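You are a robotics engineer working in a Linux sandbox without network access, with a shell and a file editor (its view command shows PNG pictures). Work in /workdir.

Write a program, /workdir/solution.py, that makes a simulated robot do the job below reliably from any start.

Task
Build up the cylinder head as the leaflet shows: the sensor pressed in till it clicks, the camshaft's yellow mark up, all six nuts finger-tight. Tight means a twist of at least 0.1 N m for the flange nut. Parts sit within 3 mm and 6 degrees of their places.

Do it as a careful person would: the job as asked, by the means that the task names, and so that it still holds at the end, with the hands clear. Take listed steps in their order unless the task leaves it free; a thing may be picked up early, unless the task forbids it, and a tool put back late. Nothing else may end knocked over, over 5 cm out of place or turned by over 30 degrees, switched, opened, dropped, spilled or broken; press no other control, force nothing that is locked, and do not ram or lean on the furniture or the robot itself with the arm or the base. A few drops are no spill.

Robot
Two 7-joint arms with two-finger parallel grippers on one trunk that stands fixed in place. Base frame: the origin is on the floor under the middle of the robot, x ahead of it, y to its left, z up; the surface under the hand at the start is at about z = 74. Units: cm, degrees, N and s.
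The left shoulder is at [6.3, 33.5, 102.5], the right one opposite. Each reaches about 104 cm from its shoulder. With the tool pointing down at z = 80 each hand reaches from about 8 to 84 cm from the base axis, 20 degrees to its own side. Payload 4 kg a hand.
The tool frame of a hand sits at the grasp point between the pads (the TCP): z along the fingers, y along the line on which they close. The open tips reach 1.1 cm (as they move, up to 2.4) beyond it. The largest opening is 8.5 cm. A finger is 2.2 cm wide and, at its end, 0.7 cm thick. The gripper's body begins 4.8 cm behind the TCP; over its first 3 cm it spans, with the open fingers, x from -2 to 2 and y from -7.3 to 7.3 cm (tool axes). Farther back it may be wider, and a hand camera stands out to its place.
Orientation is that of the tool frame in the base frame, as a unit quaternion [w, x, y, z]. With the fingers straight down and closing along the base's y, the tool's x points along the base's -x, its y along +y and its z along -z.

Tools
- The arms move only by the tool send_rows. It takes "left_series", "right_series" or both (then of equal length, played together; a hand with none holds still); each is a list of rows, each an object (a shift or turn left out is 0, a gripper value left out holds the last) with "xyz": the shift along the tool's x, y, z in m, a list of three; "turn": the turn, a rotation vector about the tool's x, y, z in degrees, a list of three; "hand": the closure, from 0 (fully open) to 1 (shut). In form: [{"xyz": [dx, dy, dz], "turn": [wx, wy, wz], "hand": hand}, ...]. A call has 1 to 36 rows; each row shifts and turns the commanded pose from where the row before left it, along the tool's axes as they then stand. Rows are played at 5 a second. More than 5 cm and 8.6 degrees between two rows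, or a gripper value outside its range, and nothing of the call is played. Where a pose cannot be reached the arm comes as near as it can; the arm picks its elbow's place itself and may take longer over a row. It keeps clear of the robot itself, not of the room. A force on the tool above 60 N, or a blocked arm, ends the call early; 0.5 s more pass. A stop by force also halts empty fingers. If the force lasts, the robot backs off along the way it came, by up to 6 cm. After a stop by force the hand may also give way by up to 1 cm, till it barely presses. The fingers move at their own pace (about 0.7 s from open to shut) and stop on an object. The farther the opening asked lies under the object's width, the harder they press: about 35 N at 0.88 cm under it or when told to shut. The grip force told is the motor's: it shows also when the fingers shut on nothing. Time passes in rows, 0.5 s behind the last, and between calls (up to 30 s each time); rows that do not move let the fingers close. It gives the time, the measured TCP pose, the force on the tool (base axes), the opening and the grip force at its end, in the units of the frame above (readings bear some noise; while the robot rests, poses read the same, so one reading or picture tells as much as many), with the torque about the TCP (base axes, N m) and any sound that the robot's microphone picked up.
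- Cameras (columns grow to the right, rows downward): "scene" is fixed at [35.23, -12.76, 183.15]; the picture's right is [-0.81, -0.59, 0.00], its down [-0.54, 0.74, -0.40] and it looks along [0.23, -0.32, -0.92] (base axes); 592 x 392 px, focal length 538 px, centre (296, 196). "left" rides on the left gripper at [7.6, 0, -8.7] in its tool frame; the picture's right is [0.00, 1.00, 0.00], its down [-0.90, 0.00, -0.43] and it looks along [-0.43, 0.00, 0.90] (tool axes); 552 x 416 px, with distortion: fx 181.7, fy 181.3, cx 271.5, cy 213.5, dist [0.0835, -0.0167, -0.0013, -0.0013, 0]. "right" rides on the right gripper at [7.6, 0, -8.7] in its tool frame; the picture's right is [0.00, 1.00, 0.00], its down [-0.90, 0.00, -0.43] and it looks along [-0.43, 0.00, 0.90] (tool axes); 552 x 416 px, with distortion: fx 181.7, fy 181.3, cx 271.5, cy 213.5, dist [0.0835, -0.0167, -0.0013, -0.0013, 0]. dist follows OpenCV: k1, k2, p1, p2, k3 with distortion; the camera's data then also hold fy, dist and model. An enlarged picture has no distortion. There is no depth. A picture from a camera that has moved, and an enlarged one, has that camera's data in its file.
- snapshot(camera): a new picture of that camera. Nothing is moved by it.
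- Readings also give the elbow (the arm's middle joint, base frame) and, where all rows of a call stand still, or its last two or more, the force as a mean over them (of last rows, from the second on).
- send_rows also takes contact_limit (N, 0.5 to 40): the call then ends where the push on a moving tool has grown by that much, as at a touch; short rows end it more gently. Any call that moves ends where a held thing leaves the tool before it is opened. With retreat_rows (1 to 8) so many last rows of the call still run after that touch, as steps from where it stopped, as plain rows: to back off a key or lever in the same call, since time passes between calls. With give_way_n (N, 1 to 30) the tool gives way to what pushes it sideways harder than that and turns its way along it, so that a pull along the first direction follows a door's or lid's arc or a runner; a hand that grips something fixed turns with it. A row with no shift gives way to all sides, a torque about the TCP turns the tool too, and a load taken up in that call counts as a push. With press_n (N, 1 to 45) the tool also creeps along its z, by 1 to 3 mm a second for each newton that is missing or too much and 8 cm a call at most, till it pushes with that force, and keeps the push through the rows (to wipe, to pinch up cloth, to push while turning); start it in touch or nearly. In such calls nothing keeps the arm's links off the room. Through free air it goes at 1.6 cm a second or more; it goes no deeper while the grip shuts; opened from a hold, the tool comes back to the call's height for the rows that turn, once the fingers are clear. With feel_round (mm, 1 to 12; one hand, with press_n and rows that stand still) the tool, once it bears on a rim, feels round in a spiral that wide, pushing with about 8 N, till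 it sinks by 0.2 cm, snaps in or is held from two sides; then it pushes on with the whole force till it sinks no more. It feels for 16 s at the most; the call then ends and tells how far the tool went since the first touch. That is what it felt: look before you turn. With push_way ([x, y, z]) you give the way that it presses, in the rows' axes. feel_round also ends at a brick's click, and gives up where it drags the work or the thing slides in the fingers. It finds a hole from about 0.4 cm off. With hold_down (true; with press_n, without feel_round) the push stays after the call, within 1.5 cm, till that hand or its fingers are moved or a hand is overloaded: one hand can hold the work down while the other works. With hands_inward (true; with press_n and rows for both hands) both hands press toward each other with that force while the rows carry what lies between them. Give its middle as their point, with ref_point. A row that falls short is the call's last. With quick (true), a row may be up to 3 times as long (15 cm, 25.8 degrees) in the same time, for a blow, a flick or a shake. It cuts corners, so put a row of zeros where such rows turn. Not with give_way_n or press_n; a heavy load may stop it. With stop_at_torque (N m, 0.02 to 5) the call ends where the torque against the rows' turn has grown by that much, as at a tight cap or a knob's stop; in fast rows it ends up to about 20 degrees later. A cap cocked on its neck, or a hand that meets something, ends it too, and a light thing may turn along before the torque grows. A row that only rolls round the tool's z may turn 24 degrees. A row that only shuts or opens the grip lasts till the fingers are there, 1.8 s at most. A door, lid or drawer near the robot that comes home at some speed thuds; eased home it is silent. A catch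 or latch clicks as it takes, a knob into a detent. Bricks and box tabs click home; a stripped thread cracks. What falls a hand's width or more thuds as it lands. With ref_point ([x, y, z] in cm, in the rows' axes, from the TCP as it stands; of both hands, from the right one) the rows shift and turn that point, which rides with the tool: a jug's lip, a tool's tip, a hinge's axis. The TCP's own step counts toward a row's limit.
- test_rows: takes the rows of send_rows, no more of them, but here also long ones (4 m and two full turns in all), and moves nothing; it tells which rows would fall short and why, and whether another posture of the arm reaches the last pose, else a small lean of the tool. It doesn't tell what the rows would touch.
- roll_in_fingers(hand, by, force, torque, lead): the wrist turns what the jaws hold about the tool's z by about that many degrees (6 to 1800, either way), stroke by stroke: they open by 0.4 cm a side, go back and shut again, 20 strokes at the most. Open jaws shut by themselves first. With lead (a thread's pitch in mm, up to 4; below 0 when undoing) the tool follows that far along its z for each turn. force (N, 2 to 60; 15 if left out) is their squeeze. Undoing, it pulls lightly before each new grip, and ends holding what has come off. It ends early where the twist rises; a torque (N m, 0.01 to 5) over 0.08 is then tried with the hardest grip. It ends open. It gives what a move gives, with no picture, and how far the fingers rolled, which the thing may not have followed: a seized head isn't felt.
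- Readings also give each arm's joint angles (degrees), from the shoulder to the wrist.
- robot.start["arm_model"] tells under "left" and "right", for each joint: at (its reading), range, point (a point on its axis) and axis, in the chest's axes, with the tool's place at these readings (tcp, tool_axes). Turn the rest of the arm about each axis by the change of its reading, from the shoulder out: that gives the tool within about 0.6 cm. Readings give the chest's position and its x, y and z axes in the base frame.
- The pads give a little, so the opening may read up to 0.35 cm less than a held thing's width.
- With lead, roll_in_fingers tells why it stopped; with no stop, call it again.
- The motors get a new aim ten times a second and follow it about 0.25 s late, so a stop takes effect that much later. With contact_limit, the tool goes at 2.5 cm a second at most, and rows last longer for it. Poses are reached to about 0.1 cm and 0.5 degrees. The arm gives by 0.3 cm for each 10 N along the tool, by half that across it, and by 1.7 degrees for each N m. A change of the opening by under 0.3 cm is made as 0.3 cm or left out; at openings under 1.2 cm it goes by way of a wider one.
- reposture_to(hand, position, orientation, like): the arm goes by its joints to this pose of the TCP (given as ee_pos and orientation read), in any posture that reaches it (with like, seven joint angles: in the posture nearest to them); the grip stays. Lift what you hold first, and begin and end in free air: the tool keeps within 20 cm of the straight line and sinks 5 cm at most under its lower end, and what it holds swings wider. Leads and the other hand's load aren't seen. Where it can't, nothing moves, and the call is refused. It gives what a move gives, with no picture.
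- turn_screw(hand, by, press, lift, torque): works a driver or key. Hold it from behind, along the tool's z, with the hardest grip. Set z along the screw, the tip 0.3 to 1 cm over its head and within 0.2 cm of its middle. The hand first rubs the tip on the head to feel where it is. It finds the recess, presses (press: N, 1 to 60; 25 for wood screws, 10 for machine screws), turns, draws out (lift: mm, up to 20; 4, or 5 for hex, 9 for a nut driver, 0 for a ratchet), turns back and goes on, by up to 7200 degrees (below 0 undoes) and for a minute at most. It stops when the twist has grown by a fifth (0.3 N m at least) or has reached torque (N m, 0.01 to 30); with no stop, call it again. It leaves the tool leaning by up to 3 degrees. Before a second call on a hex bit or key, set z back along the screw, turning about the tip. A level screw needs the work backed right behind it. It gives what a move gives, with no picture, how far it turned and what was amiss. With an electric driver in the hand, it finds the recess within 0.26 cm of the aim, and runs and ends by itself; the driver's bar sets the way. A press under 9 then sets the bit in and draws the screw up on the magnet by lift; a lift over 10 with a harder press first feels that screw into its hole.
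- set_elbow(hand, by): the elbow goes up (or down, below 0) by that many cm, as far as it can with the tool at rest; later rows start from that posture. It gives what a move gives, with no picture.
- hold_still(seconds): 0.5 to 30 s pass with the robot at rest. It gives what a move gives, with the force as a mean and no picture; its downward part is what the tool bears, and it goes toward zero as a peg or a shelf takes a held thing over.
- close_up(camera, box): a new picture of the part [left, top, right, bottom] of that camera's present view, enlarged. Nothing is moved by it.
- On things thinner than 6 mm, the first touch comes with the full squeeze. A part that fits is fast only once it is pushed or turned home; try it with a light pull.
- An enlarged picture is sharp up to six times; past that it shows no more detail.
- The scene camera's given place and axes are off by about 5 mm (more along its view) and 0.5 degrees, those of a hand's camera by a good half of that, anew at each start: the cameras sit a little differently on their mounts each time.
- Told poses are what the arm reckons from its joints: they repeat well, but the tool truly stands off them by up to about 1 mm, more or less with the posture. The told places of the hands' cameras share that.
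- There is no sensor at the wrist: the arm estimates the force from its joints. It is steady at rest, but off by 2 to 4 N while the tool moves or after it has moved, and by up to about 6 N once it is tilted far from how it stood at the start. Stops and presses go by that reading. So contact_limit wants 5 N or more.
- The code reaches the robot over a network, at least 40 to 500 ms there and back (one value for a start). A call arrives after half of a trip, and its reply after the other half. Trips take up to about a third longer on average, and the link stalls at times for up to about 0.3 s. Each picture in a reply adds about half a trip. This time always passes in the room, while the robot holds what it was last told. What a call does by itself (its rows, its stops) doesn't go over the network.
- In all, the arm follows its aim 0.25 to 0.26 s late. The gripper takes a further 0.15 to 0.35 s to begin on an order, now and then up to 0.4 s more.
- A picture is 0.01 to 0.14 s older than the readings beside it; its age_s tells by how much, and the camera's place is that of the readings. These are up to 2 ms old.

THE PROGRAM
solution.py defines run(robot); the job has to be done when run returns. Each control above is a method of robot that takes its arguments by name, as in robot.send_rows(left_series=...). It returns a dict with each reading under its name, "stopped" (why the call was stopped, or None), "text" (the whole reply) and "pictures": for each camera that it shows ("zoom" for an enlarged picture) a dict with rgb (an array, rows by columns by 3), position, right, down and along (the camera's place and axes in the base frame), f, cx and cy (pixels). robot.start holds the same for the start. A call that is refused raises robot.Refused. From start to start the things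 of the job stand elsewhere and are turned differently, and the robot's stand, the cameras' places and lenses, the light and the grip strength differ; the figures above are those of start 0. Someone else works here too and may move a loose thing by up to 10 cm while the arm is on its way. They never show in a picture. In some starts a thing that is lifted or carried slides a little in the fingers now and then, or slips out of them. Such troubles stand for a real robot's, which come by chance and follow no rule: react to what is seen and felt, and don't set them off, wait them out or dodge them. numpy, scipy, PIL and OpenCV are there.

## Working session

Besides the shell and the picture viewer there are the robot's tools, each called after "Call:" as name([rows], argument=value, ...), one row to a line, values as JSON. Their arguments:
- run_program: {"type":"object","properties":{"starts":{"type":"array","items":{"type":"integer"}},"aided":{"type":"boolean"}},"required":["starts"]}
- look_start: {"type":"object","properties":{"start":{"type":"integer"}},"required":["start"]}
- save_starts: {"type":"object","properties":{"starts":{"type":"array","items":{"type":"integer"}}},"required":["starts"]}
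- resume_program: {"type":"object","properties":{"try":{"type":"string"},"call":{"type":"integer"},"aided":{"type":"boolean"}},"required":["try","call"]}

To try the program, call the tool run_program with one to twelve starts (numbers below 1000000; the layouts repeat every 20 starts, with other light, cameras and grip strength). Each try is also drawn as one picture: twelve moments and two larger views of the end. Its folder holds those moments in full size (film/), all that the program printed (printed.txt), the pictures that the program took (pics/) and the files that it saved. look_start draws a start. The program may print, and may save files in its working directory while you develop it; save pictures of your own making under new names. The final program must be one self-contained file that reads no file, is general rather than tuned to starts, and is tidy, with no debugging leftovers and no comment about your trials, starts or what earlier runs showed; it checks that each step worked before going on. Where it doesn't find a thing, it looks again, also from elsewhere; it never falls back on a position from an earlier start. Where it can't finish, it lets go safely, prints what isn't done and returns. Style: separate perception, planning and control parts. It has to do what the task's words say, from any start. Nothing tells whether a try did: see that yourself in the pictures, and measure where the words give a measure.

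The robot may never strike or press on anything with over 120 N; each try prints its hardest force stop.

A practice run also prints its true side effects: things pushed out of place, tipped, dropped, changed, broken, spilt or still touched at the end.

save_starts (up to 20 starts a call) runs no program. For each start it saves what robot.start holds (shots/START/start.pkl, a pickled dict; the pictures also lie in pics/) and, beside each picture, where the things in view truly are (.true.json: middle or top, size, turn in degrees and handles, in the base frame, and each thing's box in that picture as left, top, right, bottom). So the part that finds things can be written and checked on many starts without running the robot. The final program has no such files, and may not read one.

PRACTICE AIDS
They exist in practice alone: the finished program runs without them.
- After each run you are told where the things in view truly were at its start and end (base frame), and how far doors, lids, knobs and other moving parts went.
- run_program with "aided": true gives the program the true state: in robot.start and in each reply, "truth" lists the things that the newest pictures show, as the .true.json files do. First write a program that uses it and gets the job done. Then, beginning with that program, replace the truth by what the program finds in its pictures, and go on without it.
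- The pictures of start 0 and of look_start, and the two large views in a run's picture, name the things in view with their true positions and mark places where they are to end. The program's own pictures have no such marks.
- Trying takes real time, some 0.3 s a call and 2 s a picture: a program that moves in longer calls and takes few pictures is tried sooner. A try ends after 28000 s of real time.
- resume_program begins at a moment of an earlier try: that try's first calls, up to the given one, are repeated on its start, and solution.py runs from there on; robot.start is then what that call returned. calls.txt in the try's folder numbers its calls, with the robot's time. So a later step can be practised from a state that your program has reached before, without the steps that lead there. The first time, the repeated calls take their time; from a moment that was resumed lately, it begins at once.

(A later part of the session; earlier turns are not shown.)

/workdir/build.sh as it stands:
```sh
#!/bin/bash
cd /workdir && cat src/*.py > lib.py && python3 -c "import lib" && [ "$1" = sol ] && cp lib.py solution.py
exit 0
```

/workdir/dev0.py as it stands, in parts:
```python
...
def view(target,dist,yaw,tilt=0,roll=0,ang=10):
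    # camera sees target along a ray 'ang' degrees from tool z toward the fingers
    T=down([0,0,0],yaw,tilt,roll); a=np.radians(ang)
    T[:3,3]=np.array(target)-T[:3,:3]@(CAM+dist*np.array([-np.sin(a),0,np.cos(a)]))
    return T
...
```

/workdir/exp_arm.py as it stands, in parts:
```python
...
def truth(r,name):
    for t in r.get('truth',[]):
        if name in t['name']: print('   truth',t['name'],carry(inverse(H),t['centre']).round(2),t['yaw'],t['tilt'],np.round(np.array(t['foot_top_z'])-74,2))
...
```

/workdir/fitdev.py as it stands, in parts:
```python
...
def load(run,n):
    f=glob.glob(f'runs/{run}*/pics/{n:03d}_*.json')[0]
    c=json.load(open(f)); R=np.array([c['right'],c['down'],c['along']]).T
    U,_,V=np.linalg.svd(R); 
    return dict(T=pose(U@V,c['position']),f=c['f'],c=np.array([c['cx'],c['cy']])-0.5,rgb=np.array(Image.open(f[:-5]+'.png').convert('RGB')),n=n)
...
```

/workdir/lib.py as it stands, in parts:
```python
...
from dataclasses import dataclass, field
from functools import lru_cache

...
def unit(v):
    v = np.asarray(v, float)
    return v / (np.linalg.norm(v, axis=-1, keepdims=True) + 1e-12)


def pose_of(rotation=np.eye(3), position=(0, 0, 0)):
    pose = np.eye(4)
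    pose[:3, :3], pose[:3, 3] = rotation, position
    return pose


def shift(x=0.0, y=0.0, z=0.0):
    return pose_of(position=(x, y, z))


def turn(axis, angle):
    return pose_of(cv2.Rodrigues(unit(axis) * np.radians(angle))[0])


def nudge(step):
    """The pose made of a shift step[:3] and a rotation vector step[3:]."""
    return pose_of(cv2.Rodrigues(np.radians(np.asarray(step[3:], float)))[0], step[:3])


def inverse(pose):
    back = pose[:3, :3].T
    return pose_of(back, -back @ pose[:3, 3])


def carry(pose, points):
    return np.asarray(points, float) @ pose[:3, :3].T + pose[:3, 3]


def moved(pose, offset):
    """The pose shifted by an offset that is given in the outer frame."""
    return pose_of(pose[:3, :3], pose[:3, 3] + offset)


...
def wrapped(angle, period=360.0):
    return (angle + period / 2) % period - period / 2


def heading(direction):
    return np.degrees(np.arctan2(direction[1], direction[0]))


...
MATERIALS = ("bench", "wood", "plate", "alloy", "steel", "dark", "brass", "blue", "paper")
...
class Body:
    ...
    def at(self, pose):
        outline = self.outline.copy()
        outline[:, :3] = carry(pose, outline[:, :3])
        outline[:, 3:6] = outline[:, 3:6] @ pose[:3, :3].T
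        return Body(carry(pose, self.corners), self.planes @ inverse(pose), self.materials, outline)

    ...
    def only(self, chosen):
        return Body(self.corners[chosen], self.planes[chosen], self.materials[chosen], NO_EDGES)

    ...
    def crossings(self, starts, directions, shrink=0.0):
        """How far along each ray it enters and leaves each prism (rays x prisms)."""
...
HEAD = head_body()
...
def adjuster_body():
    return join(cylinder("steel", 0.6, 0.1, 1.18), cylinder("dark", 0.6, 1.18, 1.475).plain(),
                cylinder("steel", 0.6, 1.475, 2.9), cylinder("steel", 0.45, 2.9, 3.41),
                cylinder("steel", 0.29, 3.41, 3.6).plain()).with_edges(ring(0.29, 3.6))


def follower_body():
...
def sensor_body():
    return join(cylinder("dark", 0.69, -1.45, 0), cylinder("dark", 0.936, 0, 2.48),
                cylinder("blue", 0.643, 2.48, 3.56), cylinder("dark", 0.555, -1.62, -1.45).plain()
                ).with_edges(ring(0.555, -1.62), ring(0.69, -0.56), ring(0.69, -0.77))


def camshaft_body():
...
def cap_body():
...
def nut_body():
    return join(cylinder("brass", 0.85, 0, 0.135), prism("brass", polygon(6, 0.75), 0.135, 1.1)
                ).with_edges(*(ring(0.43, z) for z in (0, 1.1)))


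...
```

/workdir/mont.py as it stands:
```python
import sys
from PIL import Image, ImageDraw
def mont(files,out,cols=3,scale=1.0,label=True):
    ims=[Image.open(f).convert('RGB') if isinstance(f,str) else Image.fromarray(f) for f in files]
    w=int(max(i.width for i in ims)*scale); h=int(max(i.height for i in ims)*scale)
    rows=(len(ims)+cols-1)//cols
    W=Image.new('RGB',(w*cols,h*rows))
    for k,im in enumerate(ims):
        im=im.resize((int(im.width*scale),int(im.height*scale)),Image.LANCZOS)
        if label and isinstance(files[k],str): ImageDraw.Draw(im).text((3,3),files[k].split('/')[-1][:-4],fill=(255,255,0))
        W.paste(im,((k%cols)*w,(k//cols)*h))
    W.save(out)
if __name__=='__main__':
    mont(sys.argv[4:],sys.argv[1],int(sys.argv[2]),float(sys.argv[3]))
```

```bash
cd /workdir && python3 - <<'EOF'
import pickle,tr,numpy as np
d=pickle.load(open('shots/3/start.pkl','rb'))
print({k:(v if k!='rgb' else v.shape) for k,v in d['pictures']['left'].items()})
print({k:(v if k!='rgb' else v.shape) for k,v in d['pictures']['scene'].items()})
print([k for k in d])
print(d['arm_model'])
for s in range(20):
    print(s,[(t['name'][:6],t['tilt'],t['foot_top_z']) for t in tr.truth(s) if t['tilt']!=0 or abs(t['foot_top_z'][0]-74)>.15 and t['name']!='camshaft'])
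EOF
cat runs/012_start3/pics/102_zoom.json
```

```text
{'position': array([ 35.42,  16.11, 114.9 ]), 'right': array([1.1e-03, 1.0e+00, 2.0e-04]), 'down': array([ 0.903 , -0.0011,  0.4295]), 'along': array([ 4.295e-01, -3.000e-04, -9.030e-01]), 'f': 181.7, 'cx': 271.5, 'cy': 213.5, 'fy': 181.3, 'dist': array([ 0.0835, -0.0167, -0.0013, -0.0013,  0.    ]), 'model': 'radial', 'age_s': 0.069, 'rgb': (416, 552, 3)}
{'position': array([ 42.44,  -3.52, 185.05]), 'right': array([-0.0221, -0.9998,  0.    ]), 'down': array([-0.9672,  0.0213, -0.2531]), 'along': array([ 0.253 , -0.0056, -0.9674]), 'f': 538.5, 'cx': 296.0, 'cy': 196.0, 'age_s': 0.068, 'rgb': (392, 592, 3)}
['stopped', 'text', 't', 'left_ee_pos', 'left_orientation', 'left_ft_force', 'left_ft_torque', 'left_width', 'left_gripper_force', 'left_joint angles', 'left_elbow', 'right_ee_pos', 'right_orientation', 'right_ft_force', 'right_ft_torque', 'right_width', 'right_gripper_force', 'right_joint angles', 'right_elbow', 'chest position', 'chest axes', 'pictures', 'arm_model']
{'left': {'at': [-4.89, 17.77, -39.95, 86.78, 11.48, 79.62, 144.25], 'range': [[-175.0, 175.0], [-126.0, 126.0], [-175.0, 175.0], [2.0, 145.0], [-175.0, 175.0], [-117.0, 117.0], [-175.0, 175.0]], 'point': [[6.0, 33.0, -12.84], [5.95, 33.54, 0.0], [12.3, 34.72, 20.03], [18.34, 34.75, 40.19], [34.63, 22.24, 36.57], [43.07, 16.13, 34.66], [43.06, 16.11, 17.91]], 'axis': [[0.0, 0.0, -1.0], [-0.0853, 0.9964, 0.0], [0.304, 0.026, 0.9523], [0.5439, 0.8159, -0.1959], [0.798, -0.5752, -0.18], [0.5847, 0.8113, -0.0002], [-0.0001, -0.0002, -1.0]], 'slides': [False, False, False, False, False, False, False], 'tcp': [43.06, 16.11, 3.71], 'tool_axes': [[-1.0, 0.0005, 0.0001], [0.0005, 1.0, -0.0002], [-0.0001, -0.0002, -1.0]]}, 'right': {'at': [-41.5, 32.52, -79.85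, 86.78, 32.04, 87.23, 141.9], 'range': [[-175.0, 175.0], [-126.0, 126.0], [-175.0, 175.0], [2.0, 145.0], [-175.0, 175.0], [-117.0, 117.0], [-175.0, 175.0]], 'point': [[6.0, -33.0, -12.84], [5.64, -33.4, 0.0], [13.69, -41.37, 17.74], [21.84, -48.43, 35.82], [37.88, -35.12, 35.17], [46.18, -28.57, 34.67], [46.2, -28.55, 17.92]], 'axis': [[0.0, 0.0, 1.0], [0.6627, 0.7489, 0.0], [-0.4026, 0.3562, -0.8432], [-0.5048, 0.682, 0.5292], [-0.785, -0.6177, 0.0472], [-0.6184, 0.7858, -0.0008], [-0.0014, 0.0, 1.0]], 'slides': [False, False, False, False, False, False, False], 'tcp': [46.22, -28.55, 3.72], 'tool_axes': [[-1.0, -0.0018, -0.0014], [-0.0018, 1.0, 0.0], [0.0014, 0.0, -1.0]]}}
0 []
1 [('lash a', 0, [74.9, 78.5]), ('lash a', 90, [73.9, 75.3])]
2 [('lash a', 90, [73.9, 75.3]), ('lash a', 0, [74.9, 78.5]), ('lash a', 0, [74.9, 78.5])]
3 [('lash a', 90, [73.9, 75.3]), ('lash a', 90, [73.9, 75.3])]
4 [('roller', 0, [74.9, 76.6]), ('roller', 90, [74.0, 75.4]), ('camsha', 3, [72.8, 80.7])]
5 [('roller', 16, [74.0, 77.2])]
6 [('lash a', 0, [74.9, 78.5]), ('roller', 11, [74.0, 76.8]), ('roller', 90, [74.0, 75.4])]
7 [('roller', 0, [74.8, 76.5]), ('camsha', 12, [71.3, 81.2])]
8 [('roller', 14, [74.0, 77.0])]
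9 [('roller', 0, [74.9, 76.6]), ('roller', 0, [74.8, 76.5])]
10 [('roller', 0, [74.9, 76.6])]
11 []
12 [('roller', 0, [74.9, 76.6]), ('roller', 90, [74.0, 75.4]), ('roller', 0, [74.9, 76.6]), ('camsha', 12, [71.3, 81.2])]
13 [('roller', 0, [74.8, 76.5]), ('roller', 90, [74.0, 75.4])]
14 [('roller', 11, [74.0, 76.7])]
15 [('lash a', 0, [74.9, 78.5]), ('roller', 0, [74.9, 76.6])]
16 [('roller', 0, [74.9, 76.6]), ('lash a', 0, [74.8, 78.4]), ('roller', 14, [74.0, 77.1])]
17 [('lash a', 90, [73.9, 75.3]), ('roller', 9, [74.0, 76.5])]
18 [('lash a', 0, [74.9, 78.5]), ('camsha', 12, [71.3, 81.2])]
19 [('roller', 12, [74.0, 76.9]), ('lash a', 0, [74.8, 78.4]), ('lash a', 90, [73.9, 75.3])]
{"position": [61.38, -29.26, 105.23], "right": [0.3382, -0.941, -0.0026], "down": [-0.8493, -0.3065, 0.4299], "along": [-0.4053, -0.1431, -0.9029], "f": 918.8, "cx": 278.2, "cy": 48.3, "age_s": 0.1}
```

```bash
cd /workdir && cat > src/15_kinds.py <<'EOF'


# --- What the program knows about each kind of part.

@dataclass(eq=False)
class Kind:
    name: str
    body: Body
    middle: tuple           # centre of mass
    turns: int              # into how many equal steps a turn about its z leaves it alike
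    rests: list             # the ways in which it can lie on a flat top, each with its like turns

    def laid(self, rest, yaw, spot):
        """Its pose when it lies in that way, with its middle over the spot."""
        pose = turn(Z, yaw) @ rest @ shift(*-np.array(self.middle))
        return moved(pose, np.add(spot, [0, 0, -carry(pose, self.body.points)[:, 2].min()]))


UPRIGHT, OVERTURNED, ON_SIDE = np.eye(4), turn(Y, 180), turn(Y, 90)
ANY_TURN = 24

ADJUSTER = Kind("lash adjuster", adjuster_body(), (0, 0, 1.7), ANY_TURN,
                [(UPRIGHT, ANY_TURN), (ON_SIDE, 1)])
FOLLOWER = Kind("roller follower", follower_body(), (0, -0.1, 0.65), 1,
                [(UPRIGHT, 1), (ON_SIDE, 1), (turn(Y, -90), 1), (OVERTURNED @ turn(X, -7), 1)])
SENSOR = Kind("sensor", sensor_body(), (0, 0, 1.0), ANY_TURN, [(UPRIGHT, ANY_TURN), (ON_SIDE, 1)])
CAMSHAFT = Kind("camshaft", camshaft_body(), (-2.0, 0, 0), 1, [(turn(Y, 4.4), 1)])
CAP = Kind("bearing cap", cap_body(), (0, 0, 1.0), 2, [(UPRIGHT, 2), (ON_SIDE, 1), (OVERTURNED, 2)])
NUT = Kind("flange nut", nut_body(), (0, 0, 0.5), 6,
           [(UPRIGHT, 6), (OVERTURNED, 6), (turn(X, -101), 1)])
SMALL_KINDS = (ADJUSTER, FOLLOWER, SENSOR, CAP, NUT)
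EOF
cat > src/20_pictures.py <<'EOF'


# ======================================================================================
# Perception: pictures, colours and edges
# ======================================================================================

# For each material some typical looks: their share, then the mean and the spread of
# log(red / green), log(green / blue) and log(brightness / the bench's brightness).
LOOKS = {
    "bench": [(0.7, 0.66, 0.18, 0.0, 0.12, 0.08, 0.25), (0.3, 0.62, 0.22, -0.5, 0.15, 0.12, 0.4)],
    "wood": [(0.7, 0.28, 0.52, 0.45, 0.08, 0.14, 0.25), (0.3, 0.40, 0.80, -0.2, 0.10, 0.22, 0.4)],
    "plate": [(1.0, -0.33, -0.20, -0.25, 0.15, 0.12, 0.35)],
    "alloy": [(0.8, 0.04, 0.07, 0.45, 0.06, 0.08, 0.35), (0.2, 0.20, 0.15, -0.1, 0.12, 0.09, 0.35)],
    "steel": [(0.6, 0.05, 0.06, 0.40, 0.07, 0.08, 0.45), (0.4, 0.35, 0.14, -0.3, 0.18, 0.10, 0.45)],
    "dark": [(0.8, 0.03, 0.0, -0.8, 0.10, 0.10, 0.50), (0.2, 0.25, 0.10, -1.2, 0.15, 0.12, 0.4)],
    "brass": [(0.4, 0.12, 0.65, 0.6, 0.08, 0.28, 0.3), (0.6, 0.32, 1.05, -0.2, 0.2, 0.3, 0.55)],
    "blue": [(1.0, -0.35, -0.5, -0.3, 0.2, 0.18, 0.5)],
    "paper": [(0.7, 0.05, 0.10, 0.75, 0.05, 0.08, 0.25), (0.3, 0.0, 0.05, 0.0, 0.15, 0.15, 0.6)],
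}
BENCH, UNKNOWN = MATERIALS.index("bench"), len(MATERIALS)
ANY_LOOK = 0.25             # the density of a colour about which nothing is known
EDGE_BINS = 8


class View:
    """A picture without distortion, with the camera's pose and what stands in its way."""

    def __init__(self, picture, pose, screen=None):
        self.rgb, self.pose, self.screen = picture["rgb"], pose, screen
        self.focal = picture["f"]
        self.centre = np.array([picture["cx"], picture["cy"]]) - 0.5
        self.size = np.array(self.rgb.shape[1::-1])

    @property
    def eye(self):
        return self.pose[:3, 3]

    def project(self, points):
        local = carry(inverse(self.pose), points)
        return local[..., :2] / np.maximum(local[..., 2:], 0.5) * self.focal + self.centre

    def rays(self, pixels):
        flat = (np.asarray(pixels, float) - self.centre) / self.focal
        return np.concatenate([flat, np.ones_like(flat[..., :1])], -1) @ self.pose[:3, :3].T

    def at_height(self, pixels, height):
        rays = self.rays(pixels)
        return self.eye + rays * (height - self.eye[2]) / np.minimum(rays[..., 2:], -0.05)

    def scale(self, point):
        """Pixels for each cm at that point."""
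        return self.focal / max(carry(inverse(self.pose), point)[2], 0.5)

    def holds(self, pixels, border=4):
        return np.all((pixels > border) & (pixels < self.size - 1 - border), -1)

    def paint(self, canvas, body, origin=(0, 0), zoom=1.0, value=None):
        """Draws the body's prisms, the far ones first, each with its material's number."""
        pixels = np.clip((self.project(body.corners) - origin + 0.5) * zoom - 0.5, -5000, 5000)
        pixels = np.int32(pixels * 16)
        for index in np.argsort(-np.linalg.norm(body.corners.mean(1) - self.eye, axis=1)):
            cv2.fillConvexPoly(canvas, cv2.convexHull(pixels[index]),
                               int(body.materials[index] if value is None else value), cv2.LINE_8, 4)
        return canvas

    def mask(self, body, grow=0):
        mask = self.paint(np.zeros(self.size[::-1], np.uint8), body, value=1)
        return cv2.dilate(mask, disc(grow)) > 0

    @cached_property
    def looks(self):
        """The log density of each pixel's colour under each material, and last under none."""
        logs = np.log(cv2.GaussianBlur(np.float32(self.rgb), (0, 0), 0.7) + 6)
        red, green, blue = cv2.split(logs)
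        hue, warmth, light = red - green, green - blue, (red + green + blue) / 3
        reddish = (hue > 0.4) & (hue > warmth + 0.2)
        light -= np.median(light[reddish]) if reddish.mean() > 0.03 else np.median(light) - 0.4
        layers = []
        for material in MATERIALS:
            density = np.full(hue.shape, 0.03 * ANY_LOOK, np.float32)
            for share, *look in LOOKS[material]:
                misfit = sum(((value - mean) / spread) ** 2 for value, mean, spread
                             in zip((hue, warmth, light), look[:3], look[3:]))
                density += np.exp(-misfit / 2) * float(share / 15.75 / np.prod(look[3:]))
            layers.append(np.log(density))
        return np.dstack([*layers, np.full(hue.shape, np.log(ANY_LOOK), np.float32)])

    @cached_property
    def smooth(self):
        return cv2.GaussianBlur(np.sqrt(np.float32(self.rgb)), (0, 0), 0.8)

    @cached_property
    def slopes(self):
        """The gradient of the colour that changes most, and the weakest that counts as an edge."""
        dx, dy = (cv2.Sobel(self.smooth, cv2.CV_32F, *order, scale=1 / 8) for order in ((1, 0), (0, 1)))
        strongest = np.argmax(dx ** 2 + dy ** 2, 2)[..., None]
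        dx, dy = (np.take_along_axis(d, strongest, 2)[..., 0] for d in (dx, dy))
        return dx, dy, max(0.07, 3.2 * np.percentile(np.hypot(dx, dy), 30))

    @cached_property
    def edge_distances(self):
        """For each direction of an edge, how far the nearest such edge is from each pixel."""
        dx, dy, least = self.slopes
        edges = cv2.Canny(np.int16(dx * 1000), np.int16(dy * 1000), 800 * least, 1300 * least,
                          L2gradient=True) > 0
        bins = np.arctan2(dy, dx) / np.pi * EDGE_BINS
        return np.array([cv2.distanceTransform(
            np.uint8(~(edges & (np.abs(wrapped(bins - index, EDGE_BINS)) < 1.15))), cv2.DIST_L2, 3)
            for index in range(EDGE_BINS)])

    def edge_distance(self, pixels, normals):
        bins = np.round(np.arctan2(normals[:, 1], normals[:, 0]) / np.pi * EDGE_BINS).astype(int)
        column, row = (np.clip(np.round(pixels[..., i]).astype(int), 0, self.size[i] - 1) for i in (0, 1))
        return self.edge_distances[bins % EDGE_BINS, row, column]

    def nearest_edges(self, pixels, normals, reach):
        """How far along each normal the best edge lies, and how much it can be trusted."""
        steps = np.arange(-reach - 2, reach + 3)
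        across = pixels[:, None] + steps[:, None] * normals[:, None]
        tangents = normals[:, None, ::-1] * [1, -1]
        profile = sum(cv2.remap(self.smooth, np.float32(across + side * tangents), None, cv2.INTER_LINEAR)
                      for side in (-1.2, 0, 1.2)) / 3
        slope = np.linalg.norm(profile[:, 2:] - profile[:, :-2], axis=2) / 2
        before, middle, after = slope[:, :-2], slope[:, 1:-1], slope[:, 2:]
        peaks = (middle >= before) & (middle > after) & (middle > self.slopes[2])
        merit = peaks * np.sqrt(middle) * np.exp(-(steps[2:-2] / reach) ** 2)
        best = np.arange(len(pixels)), merit.argmax(1)
        bend = np.minimum(before[best] - 2 * middle[best] + after[best], -1e-6)
        return (steps[2:-2][best[1]] + (before[best] - after[best]) / bend / 2,
                peaks[best] * np.minimum(middle[best] / 0.4, 1))


def disc(radius):
    size = 2 * int(round(radius)) + 1
    return cv2.getStructuringElement(cv2.MORPH_ELLIPSE, (size, size))


@dataclass
class Fit:
    pose: np.ndarray
    support: float = 0.0    # the share of the visible outline that lies on edges
    samples: int = 0


def outline_in(view, outline):
    """Where the outline's samples are, in space and in the picture, and their normals there."""
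    points, tangents = outline[:, :3], outline[:, 3:6]
    points = points + outline[:, 6:7] * unit(np.cross(tangents, points - view.eye))
    pixels = view.project(points)
    return points, pixels, unit(view.project(points + 0.01 * tangents) - pixels)[:, ::-1] * [1, -1]


def visible_outline(view, body, screens):
    """Which samples of the placed body's outline the view shows."""
    points, pixels, _ = outline_in(view, body.outline)
    back = unit(view.eye - points)
    shown = view.holds(pixels) & (np.abs(np.sum(back * body.outline[:, 3:6], 1)) < 0.97)
    for other, shrink in ((body, 0.02), *((screen, 0.0) for screen in screens if screen)):
        if not shown.any():
            break
        corners = view.project(other.corners)
        other = other.only(np.all((corners.max(1) > pixels[shown].min(0))
                                  & (corners.min(1) < pixels[shown].max(0)), 1))
        if len(other.planes):
            enter, leave = other.crossings(points[shown], back[shown], shrink)
            shown[shown] = ~np.any(leave > np.maximum(enter, 0.05 + body.outline[shown, 7:]), 1)
    return shown


def fit_edges(view, body, pose, frame, spread, screen=None, coarse=True):
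    """Moves the body so that its outline falls on the picture's edges.

    It is free to shift along and to turn about the frame's axes by about the six spreads.
    """
    spread, step = np.asarray(spread, float), np.zeros(6)
    scale = view.scale(frame[:3, 3])
    chance = np.random.default_rng(0)

    def posed():
        return frame @ nudge(step * spread) @ inverse(frame) @ pose

    def linearised(shown):
        points, pixels, normals = outline_in(view, body.at(posed()).outline[shown])
        axes = frame[:3, :3].T
        motions = [*axes, *(np.radians(np.cross(axis, points - frame[:3, 3])) for axis in axes)]
        flow = np.stack([view.project(points + 0.01 * motion) - pixels for motion in motions], -1)
        return pixels, normals, flow * 100 * spread

    for stage in ("coarse", "coarse", 3, 2, 2)[0 if coarse else 2:]:
        if stage != 2:
            shown = visible_outline(view, body.at(posed()), (view.screen, screen))
            if shown.sum() < 15:
                return Fit(pose)
        pixels, normals, flow = linearised(shown)
        if stage == "coarse":
            some = chance.permutation(len(pixels))[:250]
            step += best_guess(view, pixels[some], normals[some], flow[some], step, chance)
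            continue
        offsets, trust = view.nearest_edges(pixels, normals, stage + int(scale / 50))
        rates, change = np.einsum("ni,nik->nk", normals, flow), np.zeros(6)
        for _ in range(6):
            weights = trust / (1 + ((rates @ change - offsets) / (0.3 * stage + scale / 200)) ** 2) ** 2
            change = np.linalg.solve(rates.T @ (rates * weights[:, None]) + np.eye(6),
                                     rates.T @ (weights * offsets) - step)
        step += change
    pixels, normals, _ = linearised(shown)
    near = view.edge_distance(pixels, normals) <= max(1.0, 0.035 * scale)
    return Fit(posed(), near.mean(), len(near))


def best_guess(view, pixels, normals, flow, step, chance):
    """The change, among random ones that narrow round by round, that best meets the edges."""
    mean, root = np.zeros(6), np.eye(6)
    for _ in range(7):
        guesses = mean + chance.standard_normal((300, 6)) @ root.T
        guesses[0] = mean
        slack = max(1.0, 0.4 * np.sqrt(np.mean((flow @ root) ** 2) * 6))
        distance = view.edge_distance(pixels + np.moveaxis(flow @ guesses.T, 2, 0), normals)
        merit = np.mean(1 / (1 + (distance / slack) ** 2), 1) - 0.002 * np.sum((step + guesses) ** 2, 1)
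        best = guesses[np.argsort(-merit)[:24]]
        mean, root = best.mean(0), np.linalg.cholesky(0.8 * np.cov(best.T) + 0.15 * root @ root.T)
    return best[0]


def gains_over(view, background):
    """How much better each material explains each pixel than the background that is expected.

    The last layer tells how far the background fails to explain it. Where nothing is
    expected, all layers are zero.
    """
    expected = np.full(background.shape, -np.inf, np.float32)
    for material in np.unique(background[background < UNKNOWN]):
        near = cv2.dilate(np.uint8(background == material), disc(2)) > 0
        expected[near] = np.maximum(expected[near], view.looks[near, material])
    gains = np.clip(view.looks - expected[..., None], -3, 3)
    gains[..., UNKNOWN] = np.maximum(gains[..., UNKNOWN], 0)
    gains[background == UNKNOWN] = 0
    return gains


def match_colours(view, gains, body, poses, reach, detail=30):
    """Slides the body, in each of the poses, over the picture by up to reach cm.

    It gives the best place of each as (score, pose), the best first. The score counts the
    colour gain inside the body, less what is unexplained just round it, in cm2.
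    """
    middle = carry(poses[0], body.points).mean(0)
    scale, centre = view.scale(middle), view.project(middle)
    half = max(np.abs(view.project(carry(pose, body.points)) - centre).max() for pose in poses)
    zoom = min(1.0, detail / 2 / half)
    inner, slide = int(half * zoom) + 4, int(np.ceil(reach * scale * zoom))
    origin = centre + 0.5 - (inner + 0.5) / zoom
    layers = [*np.unique(body.materials), UNKNOWN]
    window = cv2.blur(np.ascontiguousarray(gains[..., layers]), (int(1 / zoom) | 1,) * 2)
    corner = centre - (inner + slide) / zoom
    window = cv2.warpAffine(window, np.c_[np.eye(2) / zoom, corner], (2 * (inner + slide) + 1,) * 2,
                            flags=cv2.INTER_LINEAR | cv2.WARP_INVERSE_MAP)
    found = []
    for pose in poses:
        labels = view.paint(np.full((2 * inner + 1,) * 2, UNKNOWN, np.uint8), body.at(pose), origin, zoom)
        template = np.float32(labels[..., None] == layers)
        outside = template[..., -1]
        template[..., -1] = -0.5 * (cv2.erode(outside, disc(1)) - cv2.erode(outside, disc(3)))
        _, score, _, place = cv2.minMaxLoc(cv2.matchTemplate(window, template, cv2.TM_CCORR))
        offset = view.at_height(centre + (np.array(place) - slide) / zoom, middle[2]) - middle
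        found.append((score / (scale * zoom) ** 2, moved(pose, offset)))
    return sorted(found, key=lambda match: -match[0])


def blobs(mask, least):
    """The pixels (column, row) of each patch of the mask with at least that many, largest first."""
    count, labels, stats, _ = cv2.connectedComponentsWithStats(np.uint8(mask))
    order = sorted(range(1, count), key=lambda index: -stats[index, cv2.CC_STAT_AREA])
    return [np.argwhere(labels == index)[:, ::-1] for index in order
            if stats[index, cv2.CC_STAT_AREA] >= least]
EOF
sed -i 's/from functools import lru_cache/from functools import cached_property, lru_cache/' src/00_geometry.py
cat > dv.py <<'EOF'
"""dev helpers on top of lib"""
import json,glob,pickle,time,sys
from lib import *
from PIL import Image
from mont import mont
def pic(f):
    c=json.load(open(f[:-4]+'.json')); c['rgb']=np.array(Image.open(f).convert('RGB')); return c
def told(c):
    U,_,V=np.linalg.svd(np.array([c['right'],c['down'],c['along']]).T); return pose_of(U@V,c['position'])
def vw(run,n,e=np.zeros(6),screen=None):
    c=pic(glob.glob(f'/workdir/runs/{run}*/pics/{n:03d}_*.png')[0]); return View(c,told(c)@nudge(e),screen)
eR=np.array([-0.015,-0.072,-0.407,-0.026,0.172,0.167])
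H3=moved(turn(Z,-89.95),[65.99,1.565,74.0])
def over(v,bodies,s=1,screens=(),gamma=.7,r=.7):
    im=cv2.resize((255*(v.rgb/255.)**gamma).astype(np.uint8),None,fx=s,fy=s,interpolation=cv2.INTER_CUBIC)
    for b in bodies:
        sh=visible_outline(v,b,(v.screen,*screens))
        if not sh.any(): continue
        _,px,n=outline_in(v,b.outline[sh]); d=v.edge_distance(px,n)
        for u,k in zip(px,d): cv2.circle(im,tuple((((u+.5)*s-.5)*16).astype(int)),int(16*r),(0,255,0) if k<=1.5 else (255,0,255),-1,cv2.LINE_AA,4)
    return im
def crop(im,c,r): 
    c=np.int32(c); return np.pad(im,((r,r),(r,r),(0,0)))[c[1]:c[1]+2*r,c[0]:c[0]+2*r]
EOF
./build.sh; cat > t1.py <<'EOF'
from dv import *
I=[]
for s in range(20):
    c=pic(f'shots/{s}/pics/000_scene.png'); v=View(c,told(c)); t=time.time()
    g=np.clip(v.looks-v.looks[...,[BENCH]],-3,3); g[...,UNKNOWN]=np.maximum(g[...,UNKNOWN],0)
    L=v.looks; m=(L.argmax(2)==2)
    best=[]
    for b in blobs(m,25):
        p=v.at_height(b.mean(0),74)
        if np.hypot(*p[:2])>105 or len(b)>2500: continue
        best+=match_colours(v,g,HEAD,[moved(turn(Z,heading(p)-90+a),p) for a in range(-84,85,12)],17)[:1]
    best.sort(key=lambda m:-m[0]); P=best[0][1]; t1=time.time()-t
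    P=match_colours(v,g,HEAD,[P@turn(Z,a) for a in range(-9,10,3)],3,90)[0][1]
    f=fit_edges(v,HEAD,P,P,(.5,.5,.3,.1,.1,2))
    print(s,len(best),[round(b[0]) for b in best[:4]],f.pose[:3,3].round(1),round(heading(f.pose[:3,0]),1),round(f.support,2),f.samples,round(t1,1),round(time.time()-t,1))
    I.append(crop(over(v,[HEAD.at(f.pose)],1.5,r=.4),v.project(f.pose[:3,3])*1.5,150))
mont(I,'v/a.png',5)
EOF
python3 t1.py
```

```text
0 9 [1147, 1025, 993, 945] [  9.9 -48.3  74.1] -146.6 0.02 1607 0.3 0.5
1 9 [1137, 1119, 1058, 1040] [66.  -4.4 73.9] -90.0 0.73 1960 0.3 0.5
2 7 [1021, 960, 950, 916] [66.   6.3 74. ] -89.6 0.83 1873 0.2 0.4
3 8 [1020, 1010, 1002, 986] [40.6 -8.8 74. ] -90.2 0.04 1581 0.3 0.4
4 3 [819, 774, 721] [110.  44.  74.] -171.1 0.26 1560 0.1 0.3
5 9 [1058, 1050, 1009, 973] [17.8 36.2 74. ] 49.8 0.06 1786 0.3 0.5
6 4 [979, 915, 888, 563] [96.8 -1.6 73.8] -81.3 0.32 1709 0.1 0.3
7 5 [906, 881, 803, 795] [48.4 45.  74.5] -45.3 0.66 1728 0.2 0.3
8 8 [1037, 1026, 1003, 993] [ 51.9 -41.9  74.9] -135.0 0.78 1983 0.3 0.4
9 10 [1061, 1014, 985, 969] [ 47.5 -45.4  74.9] -135.0 0.79 1944 0.3 0.5
10 1 [875] [ 50.1 -41.8  73.8] -135.4 0.69 1888 0.0 0.2
11 10 [1030, 966, 957, 956] [65.  2. 75.] -89.8 0.75 1958 0.3 0.5
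12 2 [1062, 796] [66.   1.4 73.7] -89.8 0.73 1927 0.1 0.2
13 4 [889, 869, 828, 537] [32.5 32.6 74. ] -25.7 0.04 1746 0.1 0.3
14 8 [1071, 1029, 1018, 1013] [ 51.2 -49.3  74.8] -135.0 0.78 1972 0.3 0.4
15 4 [948, 944, 862, 535] [66.5  0.9 73.6] -90.0 0.79 1834 0.1 0.3
16 1 [898] [41.9 51.2 73.9] -44.5 0.44 1712 0.1 0.2
17 5 [1119, 1019, 989, 916] [40.9 67.2 74. ] -99.6 0.07 1862 0.2 0.3
18 2 [979, 927] [64.4 -3.4 73.5] -90.5 0.82 1596 0.1 0.2
19 5 [997, 967, 948, 943] [65.5 -8.  73.8] -90.6 0.79 1763 0.2 0.3
```

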